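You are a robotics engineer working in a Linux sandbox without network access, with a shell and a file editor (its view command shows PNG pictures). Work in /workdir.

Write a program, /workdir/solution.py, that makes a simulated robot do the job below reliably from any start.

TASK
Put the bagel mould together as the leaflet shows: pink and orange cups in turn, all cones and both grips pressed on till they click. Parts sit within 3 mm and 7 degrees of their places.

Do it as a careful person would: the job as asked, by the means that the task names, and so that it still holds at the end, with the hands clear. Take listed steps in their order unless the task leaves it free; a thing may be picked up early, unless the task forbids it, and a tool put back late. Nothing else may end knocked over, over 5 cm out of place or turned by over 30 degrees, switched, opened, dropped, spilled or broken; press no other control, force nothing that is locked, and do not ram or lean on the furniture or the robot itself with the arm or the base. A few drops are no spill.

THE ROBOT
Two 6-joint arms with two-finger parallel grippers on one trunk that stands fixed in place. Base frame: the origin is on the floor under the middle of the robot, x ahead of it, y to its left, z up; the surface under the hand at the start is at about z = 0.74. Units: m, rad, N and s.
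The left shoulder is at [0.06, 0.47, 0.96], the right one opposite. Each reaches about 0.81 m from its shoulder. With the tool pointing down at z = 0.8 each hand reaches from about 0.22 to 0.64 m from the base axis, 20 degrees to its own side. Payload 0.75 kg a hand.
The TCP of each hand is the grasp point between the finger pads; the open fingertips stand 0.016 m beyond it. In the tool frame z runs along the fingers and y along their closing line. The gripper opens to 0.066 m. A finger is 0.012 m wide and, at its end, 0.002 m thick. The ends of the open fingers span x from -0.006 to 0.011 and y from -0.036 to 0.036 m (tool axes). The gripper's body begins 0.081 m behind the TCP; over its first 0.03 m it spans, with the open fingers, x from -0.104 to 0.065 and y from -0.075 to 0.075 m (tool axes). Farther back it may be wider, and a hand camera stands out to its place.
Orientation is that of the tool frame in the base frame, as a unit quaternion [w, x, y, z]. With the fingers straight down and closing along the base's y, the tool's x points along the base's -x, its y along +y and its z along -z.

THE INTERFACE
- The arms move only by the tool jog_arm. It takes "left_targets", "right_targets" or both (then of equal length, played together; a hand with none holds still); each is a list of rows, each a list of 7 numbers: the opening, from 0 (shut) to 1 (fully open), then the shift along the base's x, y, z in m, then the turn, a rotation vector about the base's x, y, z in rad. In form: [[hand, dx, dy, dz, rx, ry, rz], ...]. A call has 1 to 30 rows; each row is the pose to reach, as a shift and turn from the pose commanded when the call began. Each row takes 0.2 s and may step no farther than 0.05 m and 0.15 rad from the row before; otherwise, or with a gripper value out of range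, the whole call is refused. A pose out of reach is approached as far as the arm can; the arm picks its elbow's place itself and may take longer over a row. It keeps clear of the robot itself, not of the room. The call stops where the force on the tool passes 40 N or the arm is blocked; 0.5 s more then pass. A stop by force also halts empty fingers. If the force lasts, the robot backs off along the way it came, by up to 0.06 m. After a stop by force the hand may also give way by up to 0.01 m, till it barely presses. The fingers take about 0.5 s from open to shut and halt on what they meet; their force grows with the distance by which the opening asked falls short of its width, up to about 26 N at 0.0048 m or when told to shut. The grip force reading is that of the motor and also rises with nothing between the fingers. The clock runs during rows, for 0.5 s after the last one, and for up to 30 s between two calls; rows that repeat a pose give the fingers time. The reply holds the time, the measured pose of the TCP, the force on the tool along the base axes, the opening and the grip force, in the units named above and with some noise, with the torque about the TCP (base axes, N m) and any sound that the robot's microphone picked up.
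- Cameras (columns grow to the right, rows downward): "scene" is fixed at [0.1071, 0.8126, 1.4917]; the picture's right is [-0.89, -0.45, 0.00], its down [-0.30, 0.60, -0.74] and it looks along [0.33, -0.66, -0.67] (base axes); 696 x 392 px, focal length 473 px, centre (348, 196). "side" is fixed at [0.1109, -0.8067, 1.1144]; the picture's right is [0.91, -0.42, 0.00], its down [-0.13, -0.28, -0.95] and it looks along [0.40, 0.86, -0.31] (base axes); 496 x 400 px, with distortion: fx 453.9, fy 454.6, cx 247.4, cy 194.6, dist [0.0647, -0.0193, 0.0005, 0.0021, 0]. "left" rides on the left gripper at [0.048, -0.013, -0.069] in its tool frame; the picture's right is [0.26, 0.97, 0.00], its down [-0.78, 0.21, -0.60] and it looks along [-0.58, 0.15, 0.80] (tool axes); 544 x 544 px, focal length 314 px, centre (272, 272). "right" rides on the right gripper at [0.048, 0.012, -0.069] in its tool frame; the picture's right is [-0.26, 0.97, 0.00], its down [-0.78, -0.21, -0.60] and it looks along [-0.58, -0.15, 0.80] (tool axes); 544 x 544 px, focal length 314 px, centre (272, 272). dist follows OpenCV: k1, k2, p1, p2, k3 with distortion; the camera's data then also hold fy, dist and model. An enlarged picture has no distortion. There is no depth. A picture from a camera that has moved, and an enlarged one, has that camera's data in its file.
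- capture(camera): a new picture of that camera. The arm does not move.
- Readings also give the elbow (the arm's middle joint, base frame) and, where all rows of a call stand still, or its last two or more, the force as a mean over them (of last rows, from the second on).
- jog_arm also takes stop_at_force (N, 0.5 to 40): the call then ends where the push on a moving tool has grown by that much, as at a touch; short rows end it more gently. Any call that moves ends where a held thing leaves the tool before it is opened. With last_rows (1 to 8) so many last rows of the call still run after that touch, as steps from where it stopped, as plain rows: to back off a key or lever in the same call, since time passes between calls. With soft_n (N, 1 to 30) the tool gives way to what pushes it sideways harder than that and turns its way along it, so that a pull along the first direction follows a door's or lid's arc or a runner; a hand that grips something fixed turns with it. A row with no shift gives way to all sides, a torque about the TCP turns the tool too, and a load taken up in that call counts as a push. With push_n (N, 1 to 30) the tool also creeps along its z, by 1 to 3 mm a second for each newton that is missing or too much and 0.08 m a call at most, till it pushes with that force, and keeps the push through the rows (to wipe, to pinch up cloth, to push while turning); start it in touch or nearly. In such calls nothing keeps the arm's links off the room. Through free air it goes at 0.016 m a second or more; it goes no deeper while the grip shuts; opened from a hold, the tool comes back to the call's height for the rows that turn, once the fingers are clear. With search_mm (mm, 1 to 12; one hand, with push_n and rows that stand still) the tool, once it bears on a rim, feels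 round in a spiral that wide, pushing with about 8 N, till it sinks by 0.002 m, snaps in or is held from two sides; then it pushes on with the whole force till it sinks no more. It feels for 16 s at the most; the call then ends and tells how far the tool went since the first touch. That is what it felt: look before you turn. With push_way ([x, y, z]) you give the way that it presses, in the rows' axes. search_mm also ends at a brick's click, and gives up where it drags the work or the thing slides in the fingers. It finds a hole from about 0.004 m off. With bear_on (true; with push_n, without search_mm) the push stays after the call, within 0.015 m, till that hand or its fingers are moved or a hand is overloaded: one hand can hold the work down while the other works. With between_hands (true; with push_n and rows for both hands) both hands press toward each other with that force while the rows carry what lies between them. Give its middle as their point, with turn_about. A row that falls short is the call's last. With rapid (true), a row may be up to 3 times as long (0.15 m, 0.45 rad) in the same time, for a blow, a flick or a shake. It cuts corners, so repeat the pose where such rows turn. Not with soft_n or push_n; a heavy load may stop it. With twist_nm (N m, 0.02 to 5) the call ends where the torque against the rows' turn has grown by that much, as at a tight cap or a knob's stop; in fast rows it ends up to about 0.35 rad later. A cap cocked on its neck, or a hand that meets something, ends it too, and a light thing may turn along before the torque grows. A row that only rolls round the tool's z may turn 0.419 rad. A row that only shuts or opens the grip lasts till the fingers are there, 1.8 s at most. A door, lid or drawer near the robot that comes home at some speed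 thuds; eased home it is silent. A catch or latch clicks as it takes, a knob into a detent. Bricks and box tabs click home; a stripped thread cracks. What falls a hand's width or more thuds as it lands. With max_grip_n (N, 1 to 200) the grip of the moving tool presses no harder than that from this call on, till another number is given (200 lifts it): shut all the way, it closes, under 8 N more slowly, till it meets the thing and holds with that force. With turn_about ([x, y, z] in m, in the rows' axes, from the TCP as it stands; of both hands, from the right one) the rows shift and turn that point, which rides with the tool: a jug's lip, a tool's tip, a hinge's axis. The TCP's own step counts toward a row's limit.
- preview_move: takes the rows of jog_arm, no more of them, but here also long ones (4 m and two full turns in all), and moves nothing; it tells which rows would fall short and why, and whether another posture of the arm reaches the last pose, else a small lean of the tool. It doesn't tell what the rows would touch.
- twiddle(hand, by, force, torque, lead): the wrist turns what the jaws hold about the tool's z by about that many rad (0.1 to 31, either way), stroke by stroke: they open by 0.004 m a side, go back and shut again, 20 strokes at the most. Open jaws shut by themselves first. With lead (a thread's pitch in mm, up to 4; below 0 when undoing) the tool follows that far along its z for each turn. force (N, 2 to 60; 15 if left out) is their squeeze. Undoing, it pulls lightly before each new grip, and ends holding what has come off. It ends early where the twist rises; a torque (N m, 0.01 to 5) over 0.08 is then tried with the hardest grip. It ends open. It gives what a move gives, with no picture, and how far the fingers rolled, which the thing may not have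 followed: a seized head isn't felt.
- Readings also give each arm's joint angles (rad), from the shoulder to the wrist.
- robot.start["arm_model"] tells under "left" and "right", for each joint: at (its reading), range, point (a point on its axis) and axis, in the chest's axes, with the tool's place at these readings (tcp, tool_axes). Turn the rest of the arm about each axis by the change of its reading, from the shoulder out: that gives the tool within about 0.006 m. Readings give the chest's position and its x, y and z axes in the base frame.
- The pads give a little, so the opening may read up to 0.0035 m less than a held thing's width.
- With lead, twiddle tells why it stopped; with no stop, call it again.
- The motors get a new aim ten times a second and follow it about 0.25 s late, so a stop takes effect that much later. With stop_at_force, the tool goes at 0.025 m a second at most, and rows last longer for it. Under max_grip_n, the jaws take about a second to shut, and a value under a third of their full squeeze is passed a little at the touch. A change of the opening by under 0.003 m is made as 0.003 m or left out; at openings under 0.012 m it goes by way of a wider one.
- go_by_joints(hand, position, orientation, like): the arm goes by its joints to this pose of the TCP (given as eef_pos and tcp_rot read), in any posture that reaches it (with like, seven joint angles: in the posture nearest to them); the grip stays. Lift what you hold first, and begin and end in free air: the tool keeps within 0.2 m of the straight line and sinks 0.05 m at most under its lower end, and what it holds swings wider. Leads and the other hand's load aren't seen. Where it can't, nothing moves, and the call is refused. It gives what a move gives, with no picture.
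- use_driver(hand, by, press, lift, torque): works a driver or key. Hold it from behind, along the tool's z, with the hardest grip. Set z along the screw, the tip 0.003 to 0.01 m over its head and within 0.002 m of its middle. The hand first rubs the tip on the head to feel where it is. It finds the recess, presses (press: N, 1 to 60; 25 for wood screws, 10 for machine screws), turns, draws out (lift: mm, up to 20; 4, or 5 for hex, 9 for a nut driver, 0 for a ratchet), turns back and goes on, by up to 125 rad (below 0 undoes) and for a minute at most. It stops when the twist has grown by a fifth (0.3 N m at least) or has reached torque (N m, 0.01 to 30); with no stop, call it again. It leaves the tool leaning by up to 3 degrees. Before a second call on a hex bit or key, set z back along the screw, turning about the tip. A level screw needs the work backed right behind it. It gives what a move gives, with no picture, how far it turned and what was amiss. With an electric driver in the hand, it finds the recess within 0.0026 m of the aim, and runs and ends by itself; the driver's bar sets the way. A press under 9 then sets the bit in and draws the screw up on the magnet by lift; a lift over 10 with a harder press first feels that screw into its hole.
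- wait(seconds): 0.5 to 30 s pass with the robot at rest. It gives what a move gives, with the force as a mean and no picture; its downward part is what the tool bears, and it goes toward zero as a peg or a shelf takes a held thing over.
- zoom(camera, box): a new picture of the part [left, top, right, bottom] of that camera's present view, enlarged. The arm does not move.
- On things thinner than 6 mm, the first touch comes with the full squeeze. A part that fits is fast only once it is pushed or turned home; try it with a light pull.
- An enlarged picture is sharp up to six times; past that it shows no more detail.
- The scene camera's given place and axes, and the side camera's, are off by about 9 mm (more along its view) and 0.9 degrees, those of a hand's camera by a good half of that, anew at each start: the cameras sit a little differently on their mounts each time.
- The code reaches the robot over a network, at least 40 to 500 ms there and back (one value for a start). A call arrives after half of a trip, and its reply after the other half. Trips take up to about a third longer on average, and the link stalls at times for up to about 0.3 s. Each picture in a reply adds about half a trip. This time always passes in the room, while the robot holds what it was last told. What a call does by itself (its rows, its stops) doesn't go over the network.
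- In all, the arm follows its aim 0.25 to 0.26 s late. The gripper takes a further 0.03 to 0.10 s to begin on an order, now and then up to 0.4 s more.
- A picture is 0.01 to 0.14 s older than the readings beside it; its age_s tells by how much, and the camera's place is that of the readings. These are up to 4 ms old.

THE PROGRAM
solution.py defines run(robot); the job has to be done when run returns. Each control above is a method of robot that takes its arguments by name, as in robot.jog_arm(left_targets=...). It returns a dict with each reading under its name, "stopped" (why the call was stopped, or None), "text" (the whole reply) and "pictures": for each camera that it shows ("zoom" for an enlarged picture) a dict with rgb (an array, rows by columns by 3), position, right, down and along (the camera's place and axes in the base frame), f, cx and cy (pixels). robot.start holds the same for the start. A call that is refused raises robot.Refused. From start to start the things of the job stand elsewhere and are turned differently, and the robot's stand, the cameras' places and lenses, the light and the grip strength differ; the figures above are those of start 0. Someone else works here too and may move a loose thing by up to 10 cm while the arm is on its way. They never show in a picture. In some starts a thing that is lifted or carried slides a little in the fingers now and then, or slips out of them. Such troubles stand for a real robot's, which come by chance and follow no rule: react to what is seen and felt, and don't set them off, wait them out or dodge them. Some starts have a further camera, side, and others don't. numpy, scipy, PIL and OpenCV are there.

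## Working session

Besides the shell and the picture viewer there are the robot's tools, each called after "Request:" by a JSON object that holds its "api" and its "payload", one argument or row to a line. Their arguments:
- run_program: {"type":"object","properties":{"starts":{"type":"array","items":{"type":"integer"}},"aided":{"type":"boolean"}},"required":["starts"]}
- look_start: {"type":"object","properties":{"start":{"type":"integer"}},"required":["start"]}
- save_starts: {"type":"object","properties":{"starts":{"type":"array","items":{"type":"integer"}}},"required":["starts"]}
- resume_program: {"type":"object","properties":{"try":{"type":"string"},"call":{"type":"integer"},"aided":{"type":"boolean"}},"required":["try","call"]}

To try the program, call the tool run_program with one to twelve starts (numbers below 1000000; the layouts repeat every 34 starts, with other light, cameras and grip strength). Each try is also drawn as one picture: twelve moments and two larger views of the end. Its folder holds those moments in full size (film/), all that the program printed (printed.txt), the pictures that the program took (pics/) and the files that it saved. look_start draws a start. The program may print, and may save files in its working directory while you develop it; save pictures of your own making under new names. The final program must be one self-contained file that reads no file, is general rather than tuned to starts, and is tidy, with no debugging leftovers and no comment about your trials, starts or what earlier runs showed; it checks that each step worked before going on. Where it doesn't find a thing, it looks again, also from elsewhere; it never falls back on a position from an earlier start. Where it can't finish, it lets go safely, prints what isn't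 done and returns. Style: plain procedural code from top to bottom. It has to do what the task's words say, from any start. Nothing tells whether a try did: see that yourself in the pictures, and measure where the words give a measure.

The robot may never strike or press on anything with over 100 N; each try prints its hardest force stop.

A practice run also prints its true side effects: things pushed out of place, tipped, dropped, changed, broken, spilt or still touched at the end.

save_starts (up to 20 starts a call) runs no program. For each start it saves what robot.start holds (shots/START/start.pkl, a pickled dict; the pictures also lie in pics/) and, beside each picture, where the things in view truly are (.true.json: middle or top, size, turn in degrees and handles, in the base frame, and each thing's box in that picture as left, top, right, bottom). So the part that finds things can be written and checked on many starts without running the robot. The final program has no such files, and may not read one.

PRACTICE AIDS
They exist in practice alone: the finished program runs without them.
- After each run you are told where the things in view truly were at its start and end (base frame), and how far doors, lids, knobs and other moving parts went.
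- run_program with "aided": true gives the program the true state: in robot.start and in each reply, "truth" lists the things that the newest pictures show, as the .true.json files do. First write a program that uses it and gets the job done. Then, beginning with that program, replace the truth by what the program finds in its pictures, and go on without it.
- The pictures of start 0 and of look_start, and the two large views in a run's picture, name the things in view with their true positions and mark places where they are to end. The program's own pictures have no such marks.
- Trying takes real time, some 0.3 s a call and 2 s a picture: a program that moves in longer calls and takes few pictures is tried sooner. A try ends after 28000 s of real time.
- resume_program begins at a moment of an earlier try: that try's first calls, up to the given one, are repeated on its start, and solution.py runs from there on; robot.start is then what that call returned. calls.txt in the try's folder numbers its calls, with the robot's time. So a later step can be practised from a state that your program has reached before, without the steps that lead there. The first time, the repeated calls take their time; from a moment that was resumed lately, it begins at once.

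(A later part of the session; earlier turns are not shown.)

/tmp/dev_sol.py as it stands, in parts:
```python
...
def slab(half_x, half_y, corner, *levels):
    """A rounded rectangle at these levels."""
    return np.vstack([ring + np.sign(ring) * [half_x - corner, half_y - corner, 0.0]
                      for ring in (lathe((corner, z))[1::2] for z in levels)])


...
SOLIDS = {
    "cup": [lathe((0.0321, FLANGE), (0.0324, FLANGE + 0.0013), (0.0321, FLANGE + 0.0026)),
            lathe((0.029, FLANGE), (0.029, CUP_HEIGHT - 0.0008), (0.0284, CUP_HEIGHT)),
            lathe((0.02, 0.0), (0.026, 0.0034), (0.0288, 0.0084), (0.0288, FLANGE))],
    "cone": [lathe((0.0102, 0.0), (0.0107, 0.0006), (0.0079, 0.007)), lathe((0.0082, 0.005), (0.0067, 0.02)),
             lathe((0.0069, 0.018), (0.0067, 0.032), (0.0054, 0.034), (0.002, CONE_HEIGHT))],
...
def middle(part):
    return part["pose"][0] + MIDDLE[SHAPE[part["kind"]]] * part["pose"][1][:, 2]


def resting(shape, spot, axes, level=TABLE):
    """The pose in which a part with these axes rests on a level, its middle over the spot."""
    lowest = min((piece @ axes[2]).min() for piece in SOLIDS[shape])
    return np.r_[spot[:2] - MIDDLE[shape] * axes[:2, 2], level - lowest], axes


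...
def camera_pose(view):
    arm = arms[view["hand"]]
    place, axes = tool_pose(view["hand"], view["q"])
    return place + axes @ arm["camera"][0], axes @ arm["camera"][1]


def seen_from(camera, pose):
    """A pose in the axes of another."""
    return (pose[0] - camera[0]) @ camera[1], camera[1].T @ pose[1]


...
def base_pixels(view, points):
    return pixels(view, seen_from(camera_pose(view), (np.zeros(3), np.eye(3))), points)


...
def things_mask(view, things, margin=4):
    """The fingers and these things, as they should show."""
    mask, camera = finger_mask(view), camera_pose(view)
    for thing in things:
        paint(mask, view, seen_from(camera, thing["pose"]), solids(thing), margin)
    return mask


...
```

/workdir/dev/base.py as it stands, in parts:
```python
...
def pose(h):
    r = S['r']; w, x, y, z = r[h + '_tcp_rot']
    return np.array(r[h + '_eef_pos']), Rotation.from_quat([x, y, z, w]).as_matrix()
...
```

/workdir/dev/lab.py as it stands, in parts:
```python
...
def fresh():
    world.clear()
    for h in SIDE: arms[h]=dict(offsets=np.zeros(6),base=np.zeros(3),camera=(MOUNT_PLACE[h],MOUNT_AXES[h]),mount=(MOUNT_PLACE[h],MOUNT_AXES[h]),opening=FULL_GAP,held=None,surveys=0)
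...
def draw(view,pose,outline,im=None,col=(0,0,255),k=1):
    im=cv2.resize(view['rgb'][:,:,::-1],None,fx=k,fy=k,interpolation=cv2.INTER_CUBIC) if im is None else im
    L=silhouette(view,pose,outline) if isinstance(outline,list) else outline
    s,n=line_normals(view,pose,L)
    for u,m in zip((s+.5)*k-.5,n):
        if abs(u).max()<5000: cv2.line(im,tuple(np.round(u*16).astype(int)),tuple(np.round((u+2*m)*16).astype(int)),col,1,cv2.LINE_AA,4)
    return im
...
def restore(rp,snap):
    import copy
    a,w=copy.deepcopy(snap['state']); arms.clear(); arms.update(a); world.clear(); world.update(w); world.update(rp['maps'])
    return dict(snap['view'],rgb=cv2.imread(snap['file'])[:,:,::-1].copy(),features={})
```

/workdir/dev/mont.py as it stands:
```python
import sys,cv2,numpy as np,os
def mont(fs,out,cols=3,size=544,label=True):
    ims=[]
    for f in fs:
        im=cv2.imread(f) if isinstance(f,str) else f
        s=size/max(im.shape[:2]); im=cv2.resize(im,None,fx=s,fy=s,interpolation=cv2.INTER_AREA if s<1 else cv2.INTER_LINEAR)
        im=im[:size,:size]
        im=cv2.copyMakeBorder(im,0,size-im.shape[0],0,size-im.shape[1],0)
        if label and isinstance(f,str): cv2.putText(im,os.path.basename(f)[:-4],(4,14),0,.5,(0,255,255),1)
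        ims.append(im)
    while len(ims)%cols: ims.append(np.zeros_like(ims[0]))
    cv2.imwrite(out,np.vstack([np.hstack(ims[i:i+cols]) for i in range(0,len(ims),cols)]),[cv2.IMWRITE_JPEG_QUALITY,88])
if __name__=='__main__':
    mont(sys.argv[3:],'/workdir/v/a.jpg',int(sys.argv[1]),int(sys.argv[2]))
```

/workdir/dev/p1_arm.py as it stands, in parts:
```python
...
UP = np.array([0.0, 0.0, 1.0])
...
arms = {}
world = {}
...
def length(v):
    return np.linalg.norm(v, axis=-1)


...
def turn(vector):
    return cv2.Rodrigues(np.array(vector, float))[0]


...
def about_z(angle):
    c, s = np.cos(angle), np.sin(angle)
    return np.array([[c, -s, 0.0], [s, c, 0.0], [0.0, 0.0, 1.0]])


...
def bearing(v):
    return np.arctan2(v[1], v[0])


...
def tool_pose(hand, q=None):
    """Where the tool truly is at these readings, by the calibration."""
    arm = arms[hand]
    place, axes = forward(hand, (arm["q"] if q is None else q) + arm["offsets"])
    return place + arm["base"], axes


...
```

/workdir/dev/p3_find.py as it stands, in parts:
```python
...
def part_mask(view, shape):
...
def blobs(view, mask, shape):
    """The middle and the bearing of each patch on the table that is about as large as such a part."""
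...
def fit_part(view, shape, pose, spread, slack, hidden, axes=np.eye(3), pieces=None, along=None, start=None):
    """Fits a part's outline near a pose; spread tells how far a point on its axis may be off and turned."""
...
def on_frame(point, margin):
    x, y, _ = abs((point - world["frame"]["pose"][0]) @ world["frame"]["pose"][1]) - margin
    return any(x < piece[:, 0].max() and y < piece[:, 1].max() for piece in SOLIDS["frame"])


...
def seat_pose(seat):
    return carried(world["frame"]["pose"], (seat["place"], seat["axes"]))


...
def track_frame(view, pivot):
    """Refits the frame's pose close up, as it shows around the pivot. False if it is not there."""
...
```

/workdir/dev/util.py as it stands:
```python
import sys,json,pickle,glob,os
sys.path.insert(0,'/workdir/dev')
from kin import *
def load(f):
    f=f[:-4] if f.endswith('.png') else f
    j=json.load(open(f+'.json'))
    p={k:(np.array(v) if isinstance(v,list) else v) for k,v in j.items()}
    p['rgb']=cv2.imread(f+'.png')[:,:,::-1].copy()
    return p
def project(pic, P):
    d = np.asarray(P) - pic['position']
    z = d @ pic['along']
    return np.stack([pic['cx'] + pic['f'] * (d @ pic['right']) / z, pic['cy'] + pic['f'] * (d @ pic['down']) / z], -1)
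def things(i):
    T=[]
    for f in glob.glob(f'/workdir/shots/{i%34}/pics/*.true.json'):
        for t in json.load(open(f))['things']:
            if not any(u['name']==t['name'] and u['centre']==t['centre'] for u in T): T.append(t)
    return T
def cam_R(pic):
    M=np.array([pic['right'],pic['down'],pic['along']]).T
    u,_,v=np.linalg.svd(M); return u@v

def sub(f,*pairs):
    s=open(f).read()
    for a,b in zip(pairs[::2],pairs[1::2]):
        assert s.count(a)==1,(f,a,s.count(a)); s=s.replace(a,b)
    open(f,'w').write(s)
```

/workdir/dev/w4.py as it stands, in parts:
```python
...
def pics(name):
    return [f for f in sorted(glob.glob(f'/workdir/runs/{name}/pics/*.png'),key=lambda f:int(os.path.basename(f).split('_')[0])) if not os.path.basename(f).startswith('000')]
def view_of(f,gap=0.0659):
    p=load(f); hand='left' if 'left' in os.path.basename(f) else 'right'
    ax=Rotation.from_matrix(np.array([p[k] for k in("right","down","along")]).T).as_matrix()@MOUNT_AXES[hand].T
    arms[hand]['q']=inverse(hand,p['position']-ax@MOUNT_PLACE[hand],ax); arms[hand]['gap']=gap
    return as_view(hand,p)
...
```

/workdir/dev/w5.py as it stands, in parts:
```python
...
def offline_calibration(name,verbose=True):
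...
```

View /workdir/v/a.jpg

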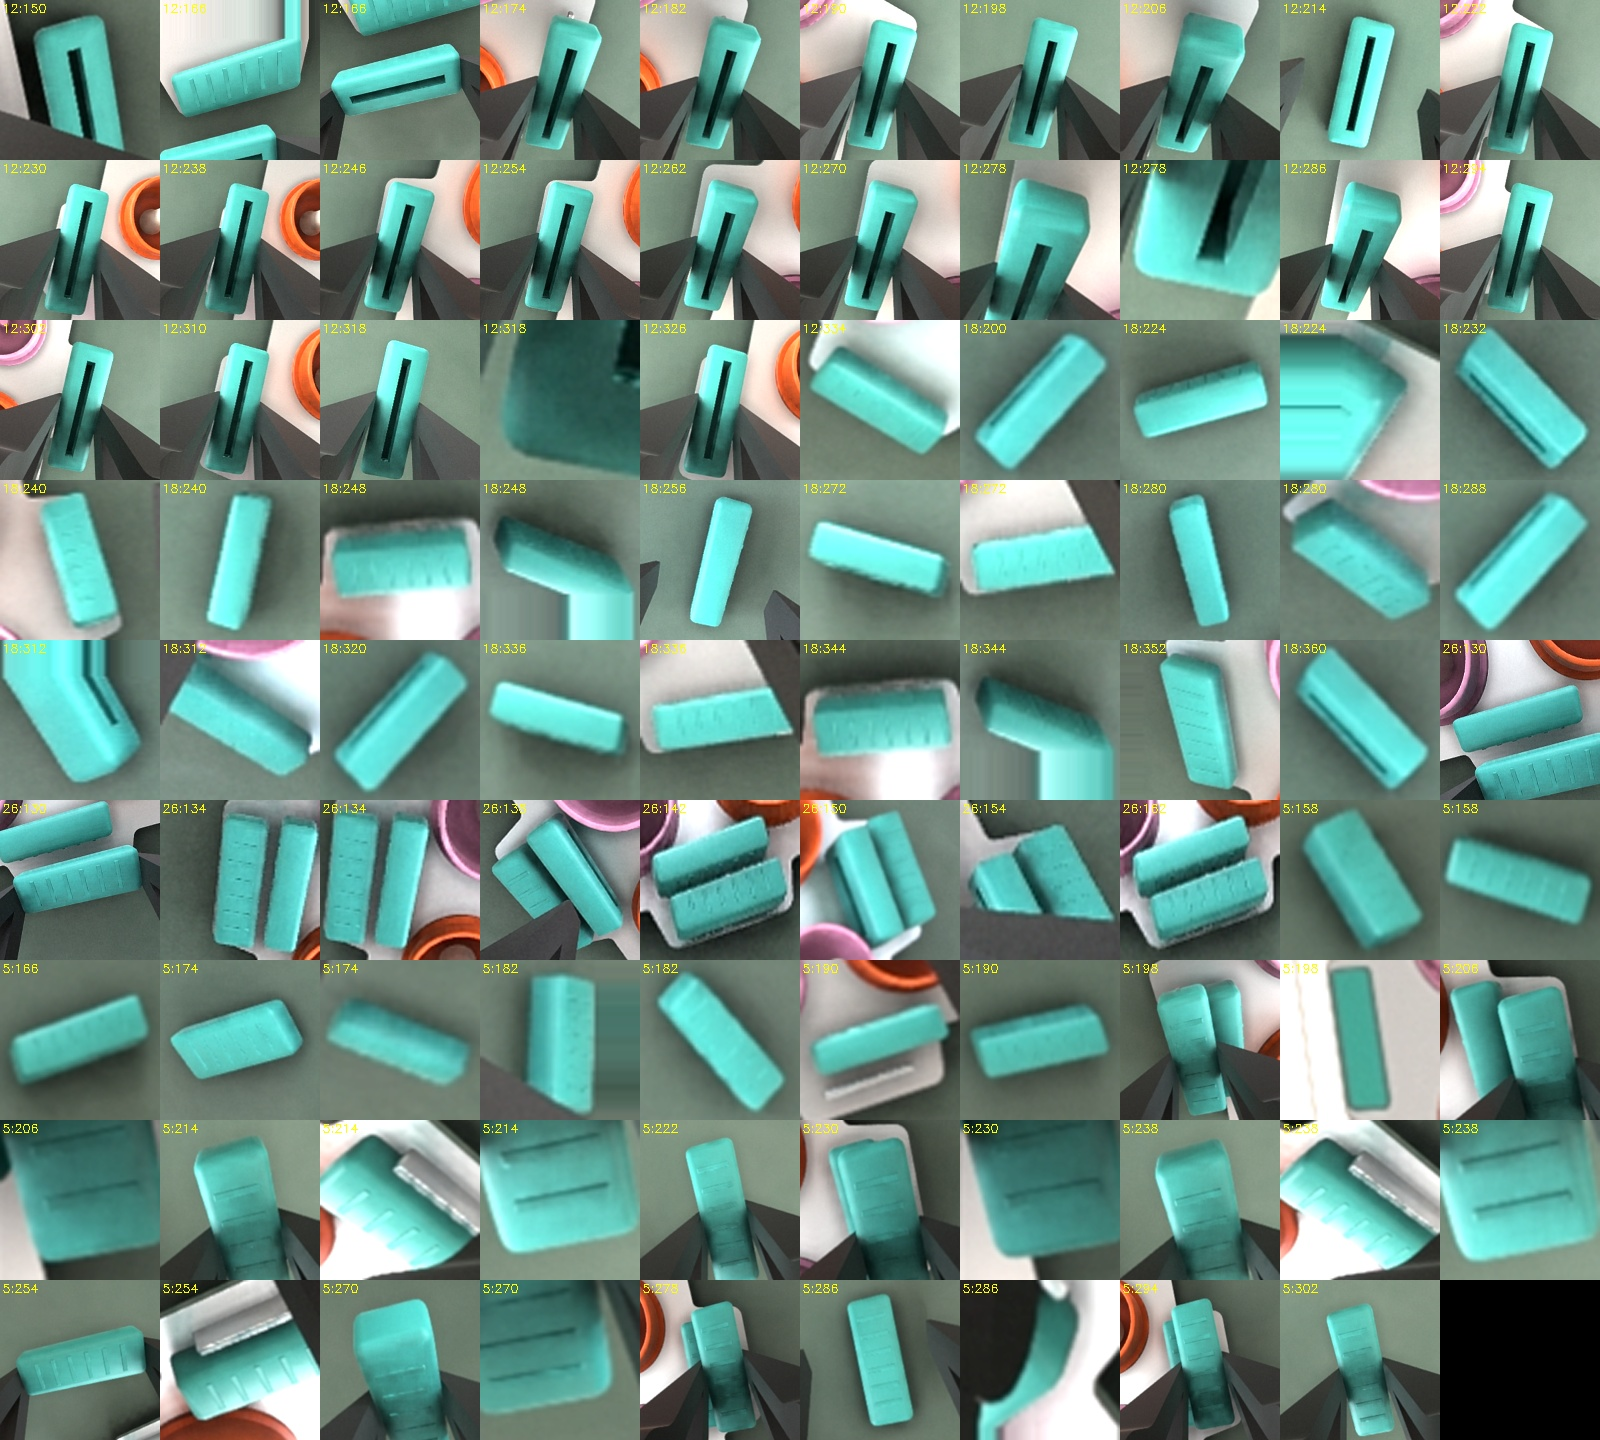

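```bash
cd /workdir/dev; mkdir -p bak/pre26; cp p[1-5]_*.py bak/pre26/; cat > v8.py <<'E'
# collects close pictures of loose grips with their calibration
exec(open('/workdir/dev/w5.py').read().split("if __name__=='__main__':\n    for n")[0])
import copy
out=[]
def add(name,items):
    offline_calibration(name); fs=pics(name)
    for i,roll in items:
        v=view_of(fs[i],0.042 if i not in(258,) else .066)
        B=list(blobs(v,part_mask(v,'grip'),'grip')); B=[b for b in B if not on_frame(b[0],0.0)] or B
        if not B: print('none',i); continue
        spot,yaw=min(B,key=lambda b:length(base_pixels(v,b[0]+.75*UP)-[272,220]))
        out.append(dict(name=name,i=i,roll=roll,view=v,arms=copy.deepcopy(arms),spot=spot,yaw=yaw))
add('024_start147',[(214,0),(225,0),(226,0),(234,1),(235,1),(251,1),(254,1),(258,1),(272,1),(286,1),(365,1),(367,1),(371,1),(373,1)])
add('015_start12',[(214,2)])
add('015_start18',[(256,1)])
pickle.dump(out,open('/tmp/grips.pkl','wb'))
E
python3 v8.py; cat > v9.py <<'E'
exec(open('/workdir/dev/lab.py').read())
D=pickle.load(open('/tmp/grips.pkl','rb')); fresh()
def model(b,z0,z1,r,rb=None):
    rb=r if rb is None else rb; k=.3
    return [np.vstack([slab(.03-rb,b-rb,.001,z0),slab(.03-k*rb,b-k*rb,.002,z0+k*rb),slab(.03,b,.0028,z0+rb,z1-r),slab(.03-k*r,b-k*r,.002,z1-k*r),slab(.03-r,b-r,.001,z1)])]
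old=SOLIDS['grip']
def test(m,verbose=False):
    SOLIDS['grip']=m; S=[]
    for d in D:
        arms.update(d['arms']); v=d['view']; hid=things_mask(v,[])
        F=[fit_part(v,'grip',resting('grip',d['spot'],about_z(d['yaw'])@turn([s*d['roll']*np.pi/2,0,0])),[0.006,0.006,0.002,1e-4,1e-4,0.3],0.005,hid) for s in ((1,-1) if d['roll']==1 else (1,))]
        f=max(F,key=lambda f:f['share']); S.append((f['share'],f['x'][2]*1000))
    return np.array(S)
if __name__=='__main__':
    np.set_printoptions(precision=2)
    S=test(old); print('old',S[:,0],S[:,1].round(1))
    for z0,z1,r in [(0.001,.0142,.0028),(0.002,.0142,.0028),(.002,.015,.0028),(.003,.0142,.0028),(0.002,.0142,.002),(0.0015,.0145,.002),(0.001,.0142,.0015)]:
        S=test(model(.01,z0,z1,r)); print(z0,z1,r,S[:,0].mean().round(3),S[:,0],S[:,1].round(1))
E
time python3 v9.py
```

```text
024_start147 [ 554.  -102.5  756. ] 96.6 r0:2.4 r2:2.0 r3:1.2 l8:0.5 l9:0.6 l10:0.7 l11:0.4 r12:1.9 r13:6.5 r14:1.1 r15:0.7
   left [  6.   4.   1. -22.  29.  22.] [-0.2  1.7  2.5] [ 1.  -1.4 -3.3  0.9  3.9  3.5]
   right [ -1.  -3.   2.  32.   2. -44.] [ 0.2 -1.7  2.8] [  1.5   3.7 -11.4   9.8  -0.6   2.2]
015_start12 [476.7  69.1 756. ] 92.6 r2:3.0 l4:3.6 l6:1.0 l7:1.7 l8:0.8 l9:1.7 l10:0.9 l11:1.4 r12:0.6 r13:0.8 r14:0.8 r15:0.6
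   left [  9.  -5.  10. -16. -26. -15.] [-0.7  1.6 -1.6] [ 2.2  2.2  1.4  4.   9.2 -5.1]
   right [-21.  -2.  -2.  63.  20. -50.] [ 0.7 -1.6 -0.5] [-4.2 -2.5  4.2 -1.5 12.1  3. ]
015_start18 [496.9 -13.4 756. ] 118.1 r2:1.7 r3:1.6 l6:1.3 l7:2.1 l8:0.6 l9:0.9 l10:1.6 l11:0.8 r12:1.0 r13:0.7 r14:1.2 r15:0.7
   left [ 14.   3.   0. -44.  17. -85.] [-0.1 -2.8 -0.8] [ 1.5  1.4  4.8  1.4 -9.6 -3.8]
   right [  9.  -1.   6. -45.  22.  -6.] [ 0.1  2.8 -0.7] [-1.9  1.4  4.  -6.1  3.1  7.2]
old [0.96 0.98 0.97 0.27 0.51 0.54 0.56 0.56 0.54 0.66 0.65 0.64 0.56 0.69 0.97 0.55] [-0.3  0.4  2.1  0.   1.5  1.5  1.5 -0.8 -1.   1.8  1.6  3.5  2.3  3.4 -3.3  3.7]
0.001 0.0142 0.0028 0.647 [0.97 0.97 0.93 0.47 0.55 0.55 0.56 0.61 0.58 0.53 0.49 0.47 0.48 0.47 0.97 0.73] [ 1.7  2.5  4.4 -0.2 -0.  -0.1 -0.2 -0.8 -1.5 -0.8  0.3  0.3  0.2  0.4  0.2  0.7]
0.002 0.0142 0.0028 0.689 [0.97 0.95 0.9  0.47 0.56 0.59 0.57 0.62 0.61 0.75 0.56 0.65 0.62 0.63 0.97 0.61] [ 2.8  3.7  5.5 -0.2 -0.5 -0.3 -0.6 -0.8 -1.3 -1.6 -0.3 -1.1 -0.3 -1.6  1.1 -0.6]
0.002 0.015 0.0028 0.654 [0.97 0.97 0.93 0.47 0.56 0.56 0.57 0.63 0.62 0.54 0.5  0.51 0.49 0.49 0.97 0.69] [ 2.   2.8  4.7 -0.2 -0.  -0.2 -0.3 -0.9 -1.6 -0.9  0.3 -1.4 -0.9 -1.1  0.4 -1.9]
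0.003 0.0142 0.0028 0.67 [0.96 0.94 0.84 0.48 0.57 0.57 0.59 0.55 0.57 0.65 0.66 0.56 0.61 0.66 0.97 0.54] [ 3.9  4.8  6.5 -0.1 -0.7 -0.5 -0.9 -0.8 -1.3 -0.2 -0.2  0.1 -0.3 -0.6  2.1 -1.2]
0.002 0.0142 0.002 0.685 [0.97 0.97 0.93 0.47 0.57 0.56 0.59 0.61 0.6  0.71 0.51 0.62 0.61 0.61 0.97 0.66] [ 1.8  2.7  4.5 -0.  -0.8 -0.5 -0.9 -1.  -1.5 -1.9  0.4 -1.2 -0.5 -1.9  0.4 -1.2]
0.0015 0.0145 0.002 0.652 [0.97 0.98 0.96 0.48 0.55 0.53 0.56 0.61 0.6  0.54 0.48 0.51 0.49 0.49 0.97 0.71] [ 0.9  1.8  3.5 -0.1 -0.3  0.1 -0.5 -1.1 -1.4 -0.9  0.3 -1.1 -0.9 -1.  -0.4  0.7]
0.001 0.0142 0.0015 0.631 [0.97 0.99 0.98 0.48 0.53 0.51 0.51 0.54 0.52 0.52 0.48 0.45 0.47 0.46 0.98 0.72] [ 0.1  0.9  2.5 -0.2 -0.4  0.4  0.1 -0.9 -1.4 -0.8  0.2  0.3  0.2  0.3 -1.  -0.2]
real	0m2.520s
user	0m2.632s
sys	0m0.080s
```

```bash
cd /workdir/dev; cat > v10.py <<'E'
exec(open('/workdir/dev/v9.py').read().split("if __name__")[0])
SOLIDS['grip']=model(.01,.002,.0142,.002); ims=[]
for d in D[3:]:
    arms.update(d['arms']); v=d['view']; hid=things_mask(v,[])
    F=[fit_part(v,'grip',resting('grip',d['spot'],about_z(d['yaw'])@turn([s*d['roll']*np.pi/2,0,0])),[0.006,0.006,0.002,1e-4,1e-4,0.3],0.005,hid) for s in ((1,-1) if d['roll']==1 else (1,))]
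    f=max(F,key=lambda f:f['share']); im=cv2.resize(np.clip(v['rgb'][:,:,::-1]*1.3,0,255).astype(np.uint8),None,fx=3,fy=3,interpolation=cv2.INTER_CUBIC)
    draw(v,seen_from(camera_pose(v),f['pose']),SOLIDS['grip'],im,(0,0,255),3)
    c=base_pixels(v,middle(dict(f,kind='grip')))*3; ims.append(cv2.getRectSubPix(im,(530,530),tuple(map(float,c))))
cv2.imwrite('/workdir/v/a.jpg',np.vstack([np.hstack([ims[i] for i in r]) for r in ((0,1,4),(5,7,12))]))
E
python3 v10.py
```

```text
(no output)
```

View /workdir/v/a.jpg

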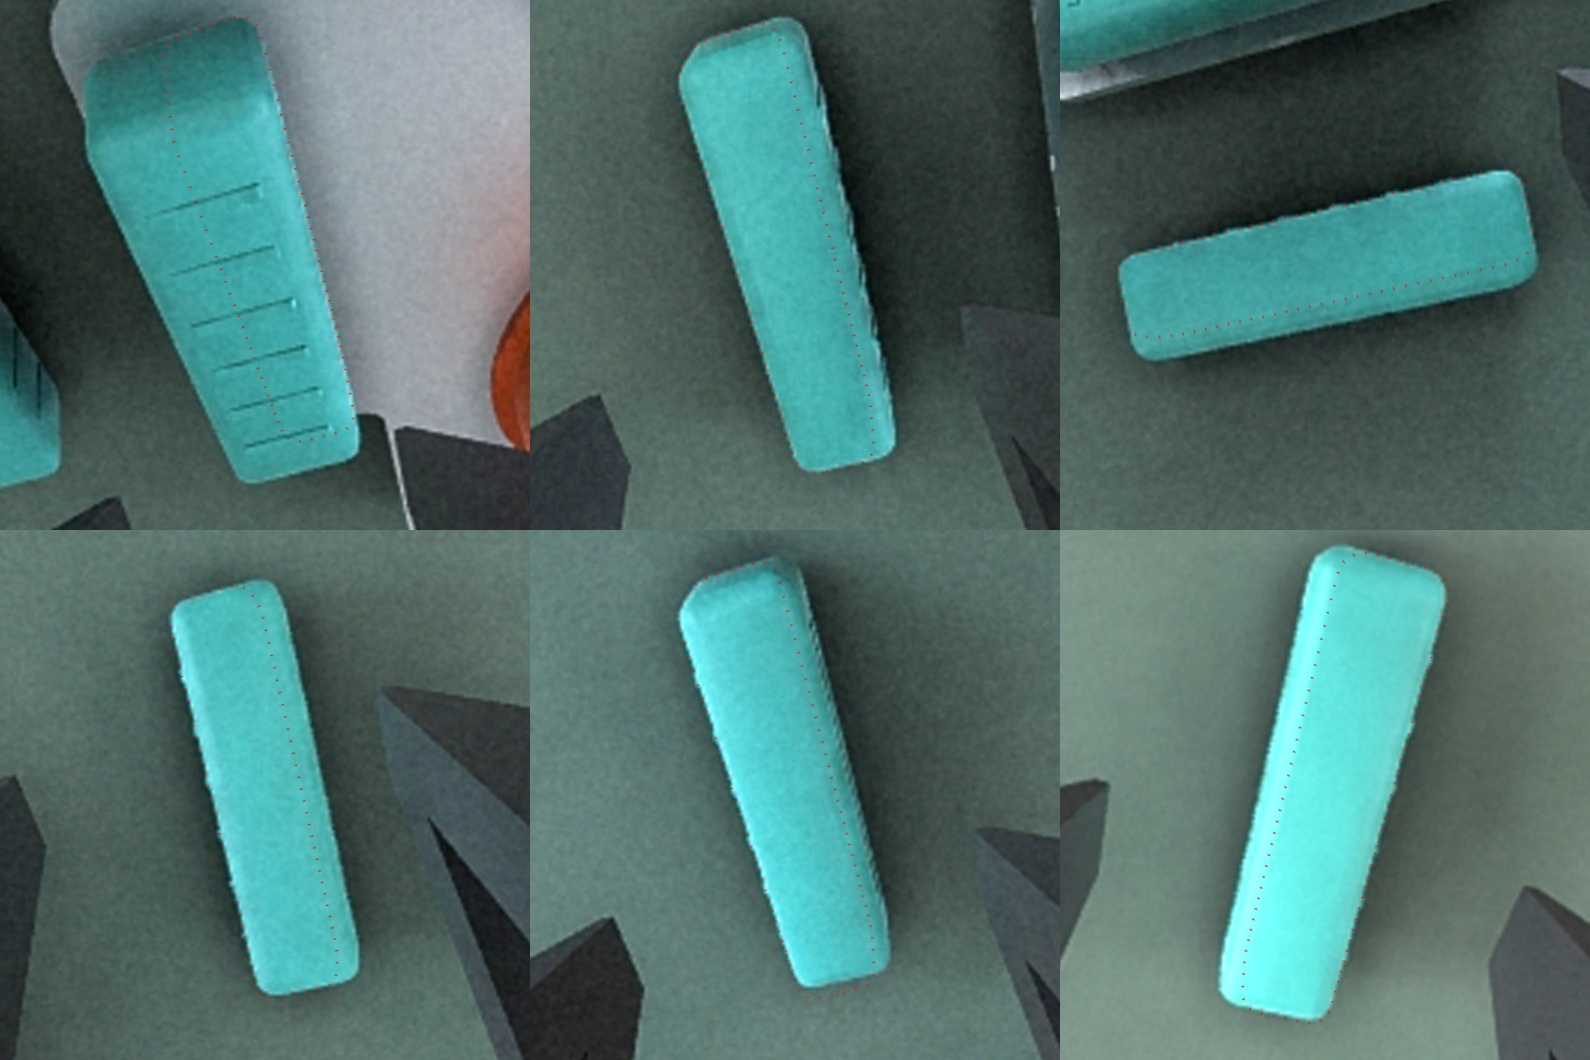

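```bash
cd /workdir/dev; cat > v11.py <<'E'
exec(open('/workdir/dev/v9.py').read().split("if __name__")[0])
del D[3]; np.set_printoptions(precision=2)
S=test(old); print('old',S[:,0],S[:,1].round(1))
for z0,z1,r in [(0,.016,.003),(0,.016,.0025),(0,.016,.002),(0,.0155,.003),(0,.0155,.0025),(0,.015,.0025),(0,.0165,.003)]:
    S=test(model(.01,z0,z1,r)); print(z0,z1,r,S[:,0].mean().round(3),S[:,0],S[:,1].round(1))
E
python3 v11.py
```

```text
old [0.96 0.98 0.97 0.51 0.54 0.56 0.56 0.54 0.66 0.65 0.64 0.56 0.69 0.97 0.55] [-0.3  0.4  2.1  1.5  1.5  1.5 -0.8 -1.   1.8  1.6  3.5  2.3  3.4 -3.3  3.7]
0 0.016 0.003 0.949 [0.98 0.99 0.98 0.94 0.91 0.93 0.97 0.96 0.94 0.91 0.94 0.93 0.95 0.97 0.96] [-1.1 -0.4  1.  -0.6 -0.7 -1.1 -0.8 -1.2 -1.8 -2.5 -2.7 -2.5 -3.  -2.2 -1.3]
0 0.016 0.0025 0.962 [0.97 0.99 0.99 0.95 0.92 0.94 0.98 0.97 0.94 0.93 0.97 0.95 0.96 0.97 0.98] [-1.7 -1.1  0.2 -1.  -1.2 -1.5 -1.3 -1.8 -2.2 -3.3 -3.4 -3.3 -3.7 -2.7 -1.9]
0 0.016 0.002 0.949 [0.97 0.99 0.98 0.94 0.9  0.92 0.97 0.97 0.91 0.93 0.95 0.94 0.94 0.97 0.96] [-2.3 -1.7 -0.5 -1.4 -1.6 -1.9 -1.5 -2.1 -2.5 -3.8 -3.7 -3.8 -4.  -3.1 -2.2]
0 0.0155 0.003 0.875 [0.98 0.98 0.97 0.83 0.8  0.85 0.81 0.79 0.89 0.83 0.85 0.86 0.86 0.97 0.84] [-0.6  0.2  1.6  1.1  1.   0.6  0.9  0.9 -0.4 -0.3  0.3  0.4 -0.1 -1.7  1.6]
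0 0.0155 0.0025 0.895 [0.97 0.99 0.99 0.87 0.84 0.88 0.84 0.83 0.94 0.85 0.86 0.86 0.87 0.97 0.86] [-1.2 -0.5  0.9  0.2  0.1 -0.2 -0.2  0.4 -1.2 -0.8 -0.2 -0.2 -0.7 -2.2  1. ]
0 0.015 0.0025 0.806 [0.98 0.99 0.98 0.72 0.68 0.74 0.59 0.64 0.81 0.79 0.81 0.78 0.82 0.97 0.79] [-0.6  0.1  1.6  2.2  1.1  1.4  0.5  1.6  1.1  1.2  2.5  1.8  2.  -1.7  3.6]
0 0.0165 0.003 0.911 [0.97 0.99 0.98 0.87 0.86 0.83 0.93 0.95 0.79 0.85 0.92 0.92 0.9  0.97 0.93] [-1.7 -1.   0.3 -1.2 -1.3 -1.7 -1.7 -2.2 -2.1 -3.6 -3.9 -4.  -4.  -2.7 -2.2]
```

```bash
cd /workdir/dev; ls /tmp/rp_*.pkl | tr '\n' ' '
```

```text
/tmp/rp_009_start12.pkl /tmp/rp_009_start18.pkl /tmp/rp_009_start27.pkl /tmp/rp_009_start3.pkl /tmp/rp_009_start30.pkl /tmp/rp_009_start6.pkl /tmp/rp_010_start12.pkl /tmp/rp_010_start18.pkl /tmp/rp_010_start27.pkl /tmp/rp_010_start30.pkl /tmp/rp_010_start6.pkl /tmp/rp_011_start0.pkl /tmp/rp_011_start10.pkl /tmp/rp_011_start13.pkl /tmp/rp_011_start15.pkl /tmp/rp_011_start2.pkl /tmp/rp_011_start20.pkl /tmp/rp_011_start24.pkl /tmp/rp_011_start28.pkl /tmp/rp_011_start31.pkl /tmp/rp_011_start32.pkl /tmp/rp_011_start33.pkl /tmp/rp_011_start7.pkl /tmp/rp_012_start11.pkl /tmp/rp_012_start19.pkl /tmp/rp_012_start4.pkl /tmp/rp_012_start5.pkl /tmp/rp_012_start58.pkl /tmp/rp_012_start8.pkl /tmp/rp_016_start64.pkl /tmp/rp_019_start112.pkl /tmp/rp_019_start116.pkl /tmp/rp_020_start112.pkl /tmp/rp_021_start125.pkl /tmp/rp_021_start129.pkl /tmp/rp_021_start131.pkl /tmp/rp_021_start133.pkl /tmp/rp_022_start136.pkl /tmp/rp_025_start147.pkl 
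```

```bash
cd /workdir/dev; L="021_start124 021_start126 021_start127 021_start128 021_start130 021_start132 021_start134 021_start135 022_start137 022_start138 022_start139 022_start133 020_start116 022_start129"; time (echo $L | xargs -n1 -P2 env OMP_NUM_THREADS=1 python3 replay.py > /tmp/rp.txt 2>&1); cat /tmp/rp.txt | sort | uniq -c
cat > v12.py <<'E'
exec(open('/workdir/dev/v9.py').read().split("if __name__")[0])
new=model(.01,0,.016,.0027); R=[]
for f in sorted(glob.glob('/tmp/rp_02[012]*.pkl')):
    rp=pickle.load(open(f,'rb'))
    for s in rp['snaps']:
        if s['by'][0]!='leave_mounted': continue
        G=[x for x in s['state'][1]['seats'] if x['kind']=='grip' and x['part'] is not None]
        if not G: continue
        v=restore(rp,s); T=tool_pose(v['hand'],v['q']); seat=min([x for x in world['seats'] if x['part'] is not None],key=lambda x:length((seat_pose(x)[0]-T[0])[:2]))
        if seat['kind']!='grip': continue
        SOLIDS['grip']=old; track_frame(v,seat_pose(seat)[0]); pose=seat_pose(seat); out=(pose[0]-world['frame']['pose'][0])/.1476; al=about_z(bearing(T[1][:,0]))[:,0]; row=[v['hand']=='right',np.arcsin(T[1][2,0])]
        for m in (old,new):
            SOLIDS['grip']=m; fit=fit_part(v,'grip',pose,[0.003,0.003,0.002,0.01,0.01,0.06],0.004,things_mask(v,[],3)); x=fit['x']; row+=[x[:3]@al*1000,x[:3]@out*1000,x[2]*1000,fit['share']]
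        R.append(row)
R=np.array(R,float); np.set_printoptions(precision=2); print(R[np.argsort(R[:,1])]); print(R.mean(0)); print(R.std(0))
E
python3 v12.py
```

```text
     15 A cup slipped out of the fingers and has to be found again.
     14 The mould is complete.
[[ 0.   -0.81 -0.67 -0.33  0.64  0.88  0.01 -0.34 -0.75  0.96]
 [ 1.   -0.29 -0.34 -1.17  0.71  0.98  0.05 -1.16 -0.96  0.98]
 [ 0.   -0.28 -0.76  0.12  0.69  0.97 -0.45  0.14 -1.01  0.97]
 [ 1.   -0.25 -0.91  0.   -0.6   0.86 -0.55  0.06 -1.55  0.93]
 [ 1.   -0.01 -0.19 -0.64  1.02  0.99  0.02 -0.63 -0.55  0.98]
 [ 0.   -0.01 -0.15 -0.62 -0.12  0.99 -0.03 -0.61 -1.63  0.98]
 [ 1.   -0.   -0.75 -1.25 -0.39  0.92 -0.41 -1.16 -1.47  0.93]
 [ 0.   -0.   -0.17 -0.56  1.07  0.98  0.   -0.55 -0.48  0.97]
 [ 1.    0.01 -0.23 -0.5   0.89  0.99 -0.09 -0.49 -0.73  0.98]
 [ 0.    0.01 -0.44  0.06  0.9   0.94 -0.25  0.05 -0.58  0.95]
 [ 0.    0.01 -0.1  -0.66  0.38  0.98  0.05 -0.64 -1.2   0.99]
 [ 1.    0.02 -0.17 -1.01 -1.08  0.95 -0.03 -1.01 -2.49  0.93]
 [ 0.    0.23 -0.    0.46  0.57  0.99 -0.01  0.49 -0.63  0.99]
 [ 1.    0.24  0.11 -0.63  0.63  0.99  0.14 -0.63 -0.75  0.99]
 [ 1.    0.24 -0.21 -0.17 -0.23  0.99 -0.2  -0.14 -1.41  0.99]
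 [ 0.    0.24  0.31 -0.5   0.24  0.99  0.31 -0.46 -0.93  0.99]
 [ 0.    0.24 -0.22 -0.    0.33  0.99 -0.2   0.04 -0.77  0.99]
 [ 0.    0.24  0.07  0.35  0.1   0.98  0.08  0.35 -1.13  0.98]
 [ 1.    0.24 -0.15  0.09 -0.13  0.99 -0.15  0.13 -1.32  0.99]
 [ 1.    0.24 -0.19 -0.33 -0.46  0.98 -0.18 -0.28 -1.55  0.99]
 [ 0.    0.24  0.49 -0.73  0.12  0.99  0.49 -0.69 -1.04  0.99]
 [ 1.    0.25 -0.06 -0.5   0.77  0.98 -0.05 -0.52 -0.4   0.98]
 [ 0.    0.26  0.01  0.5   0.13  0.99  0.02  0.53 -1.04  0.99]
 [ 0.    0.26  0.17 -1.15  0.36  0.98  0.21 -1.09 -0.78  0.99]
 [ 1.    0.26 -0.07 -0.07  1.33  0.99 -0.05 -0.12  0.2   0.98]
 [ 1.    0.26  0.1  -1.05  0.05  0.97  0.11 -1.03 -1.1   0.97]
 [ 0.    0.27  0.08 -0.05 -0.16  0.99  0.1   0.02 -1.26  0.99]
 [ 1.    0.27 -0.1  -0.37 -0.28  0.98 -0.09 -0.35 -1.42  0.97]
 [ 1.    0.28  0.   -0.35  0.02  0.97  0.02 -0.38 -1.15  0.96]
 [ 1.    0.41 -0.14 -0.14  0.48  0.99 -0.15 -0.12 -0.73  0.99]
 [ 1.    0.41 -0.16  0.44  0.73  0.97 -0.16  0.44 -0.51  0.98]
 [ 0.    0.43  0.01  0.05  0.38  0.99  0.01  0.06 -0.85  0.99]
 [ 1.    0.44 -0.17  0.1   0.34  0.97 -0.17  0.11 -0.88  0.97]
 [ 1.    0.44  0.29 -0.33  0.32  0.99  0.29 -0.34 -0.89  0.99]
 [ 0.    0.45  0.04 -0.09  0.45  0.99  0.04 -0.07 -0.74  0.99]
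 [ 0.    0.59 -0.04 -0.38  0.65  0.98 -0.05 -0.42 -0.49  0.98]
 [ 1.    0.6  -0.21 -0.49  0.16  0.96 -0.22 -0.49 -1.08  0.96]
 [ 0.    0.6  -0.16 -0.18  0.33  0.97 -0.17 -0.18 -0.9   0.97]
 [ 1.    0.62  0.29  0.08  0.31  0.99  0.28  0.03 -0.78  0.99]
 [ 1.    0.63 -0.38 -0.21 -0.    0.98 -0.39 -0.24 -1.17  0.98]]
[ 0.55  0.21 -0.13 -0.31  0.29  0.97 -0.05 -0.29 -0.97  0.98]
[0.5  0.28 0.29 0.44 0.49 0.03 0.21 0.44 0.44 0.02]
real	7m11.933s
user	13m23.993s
sys	0m12.201s
```

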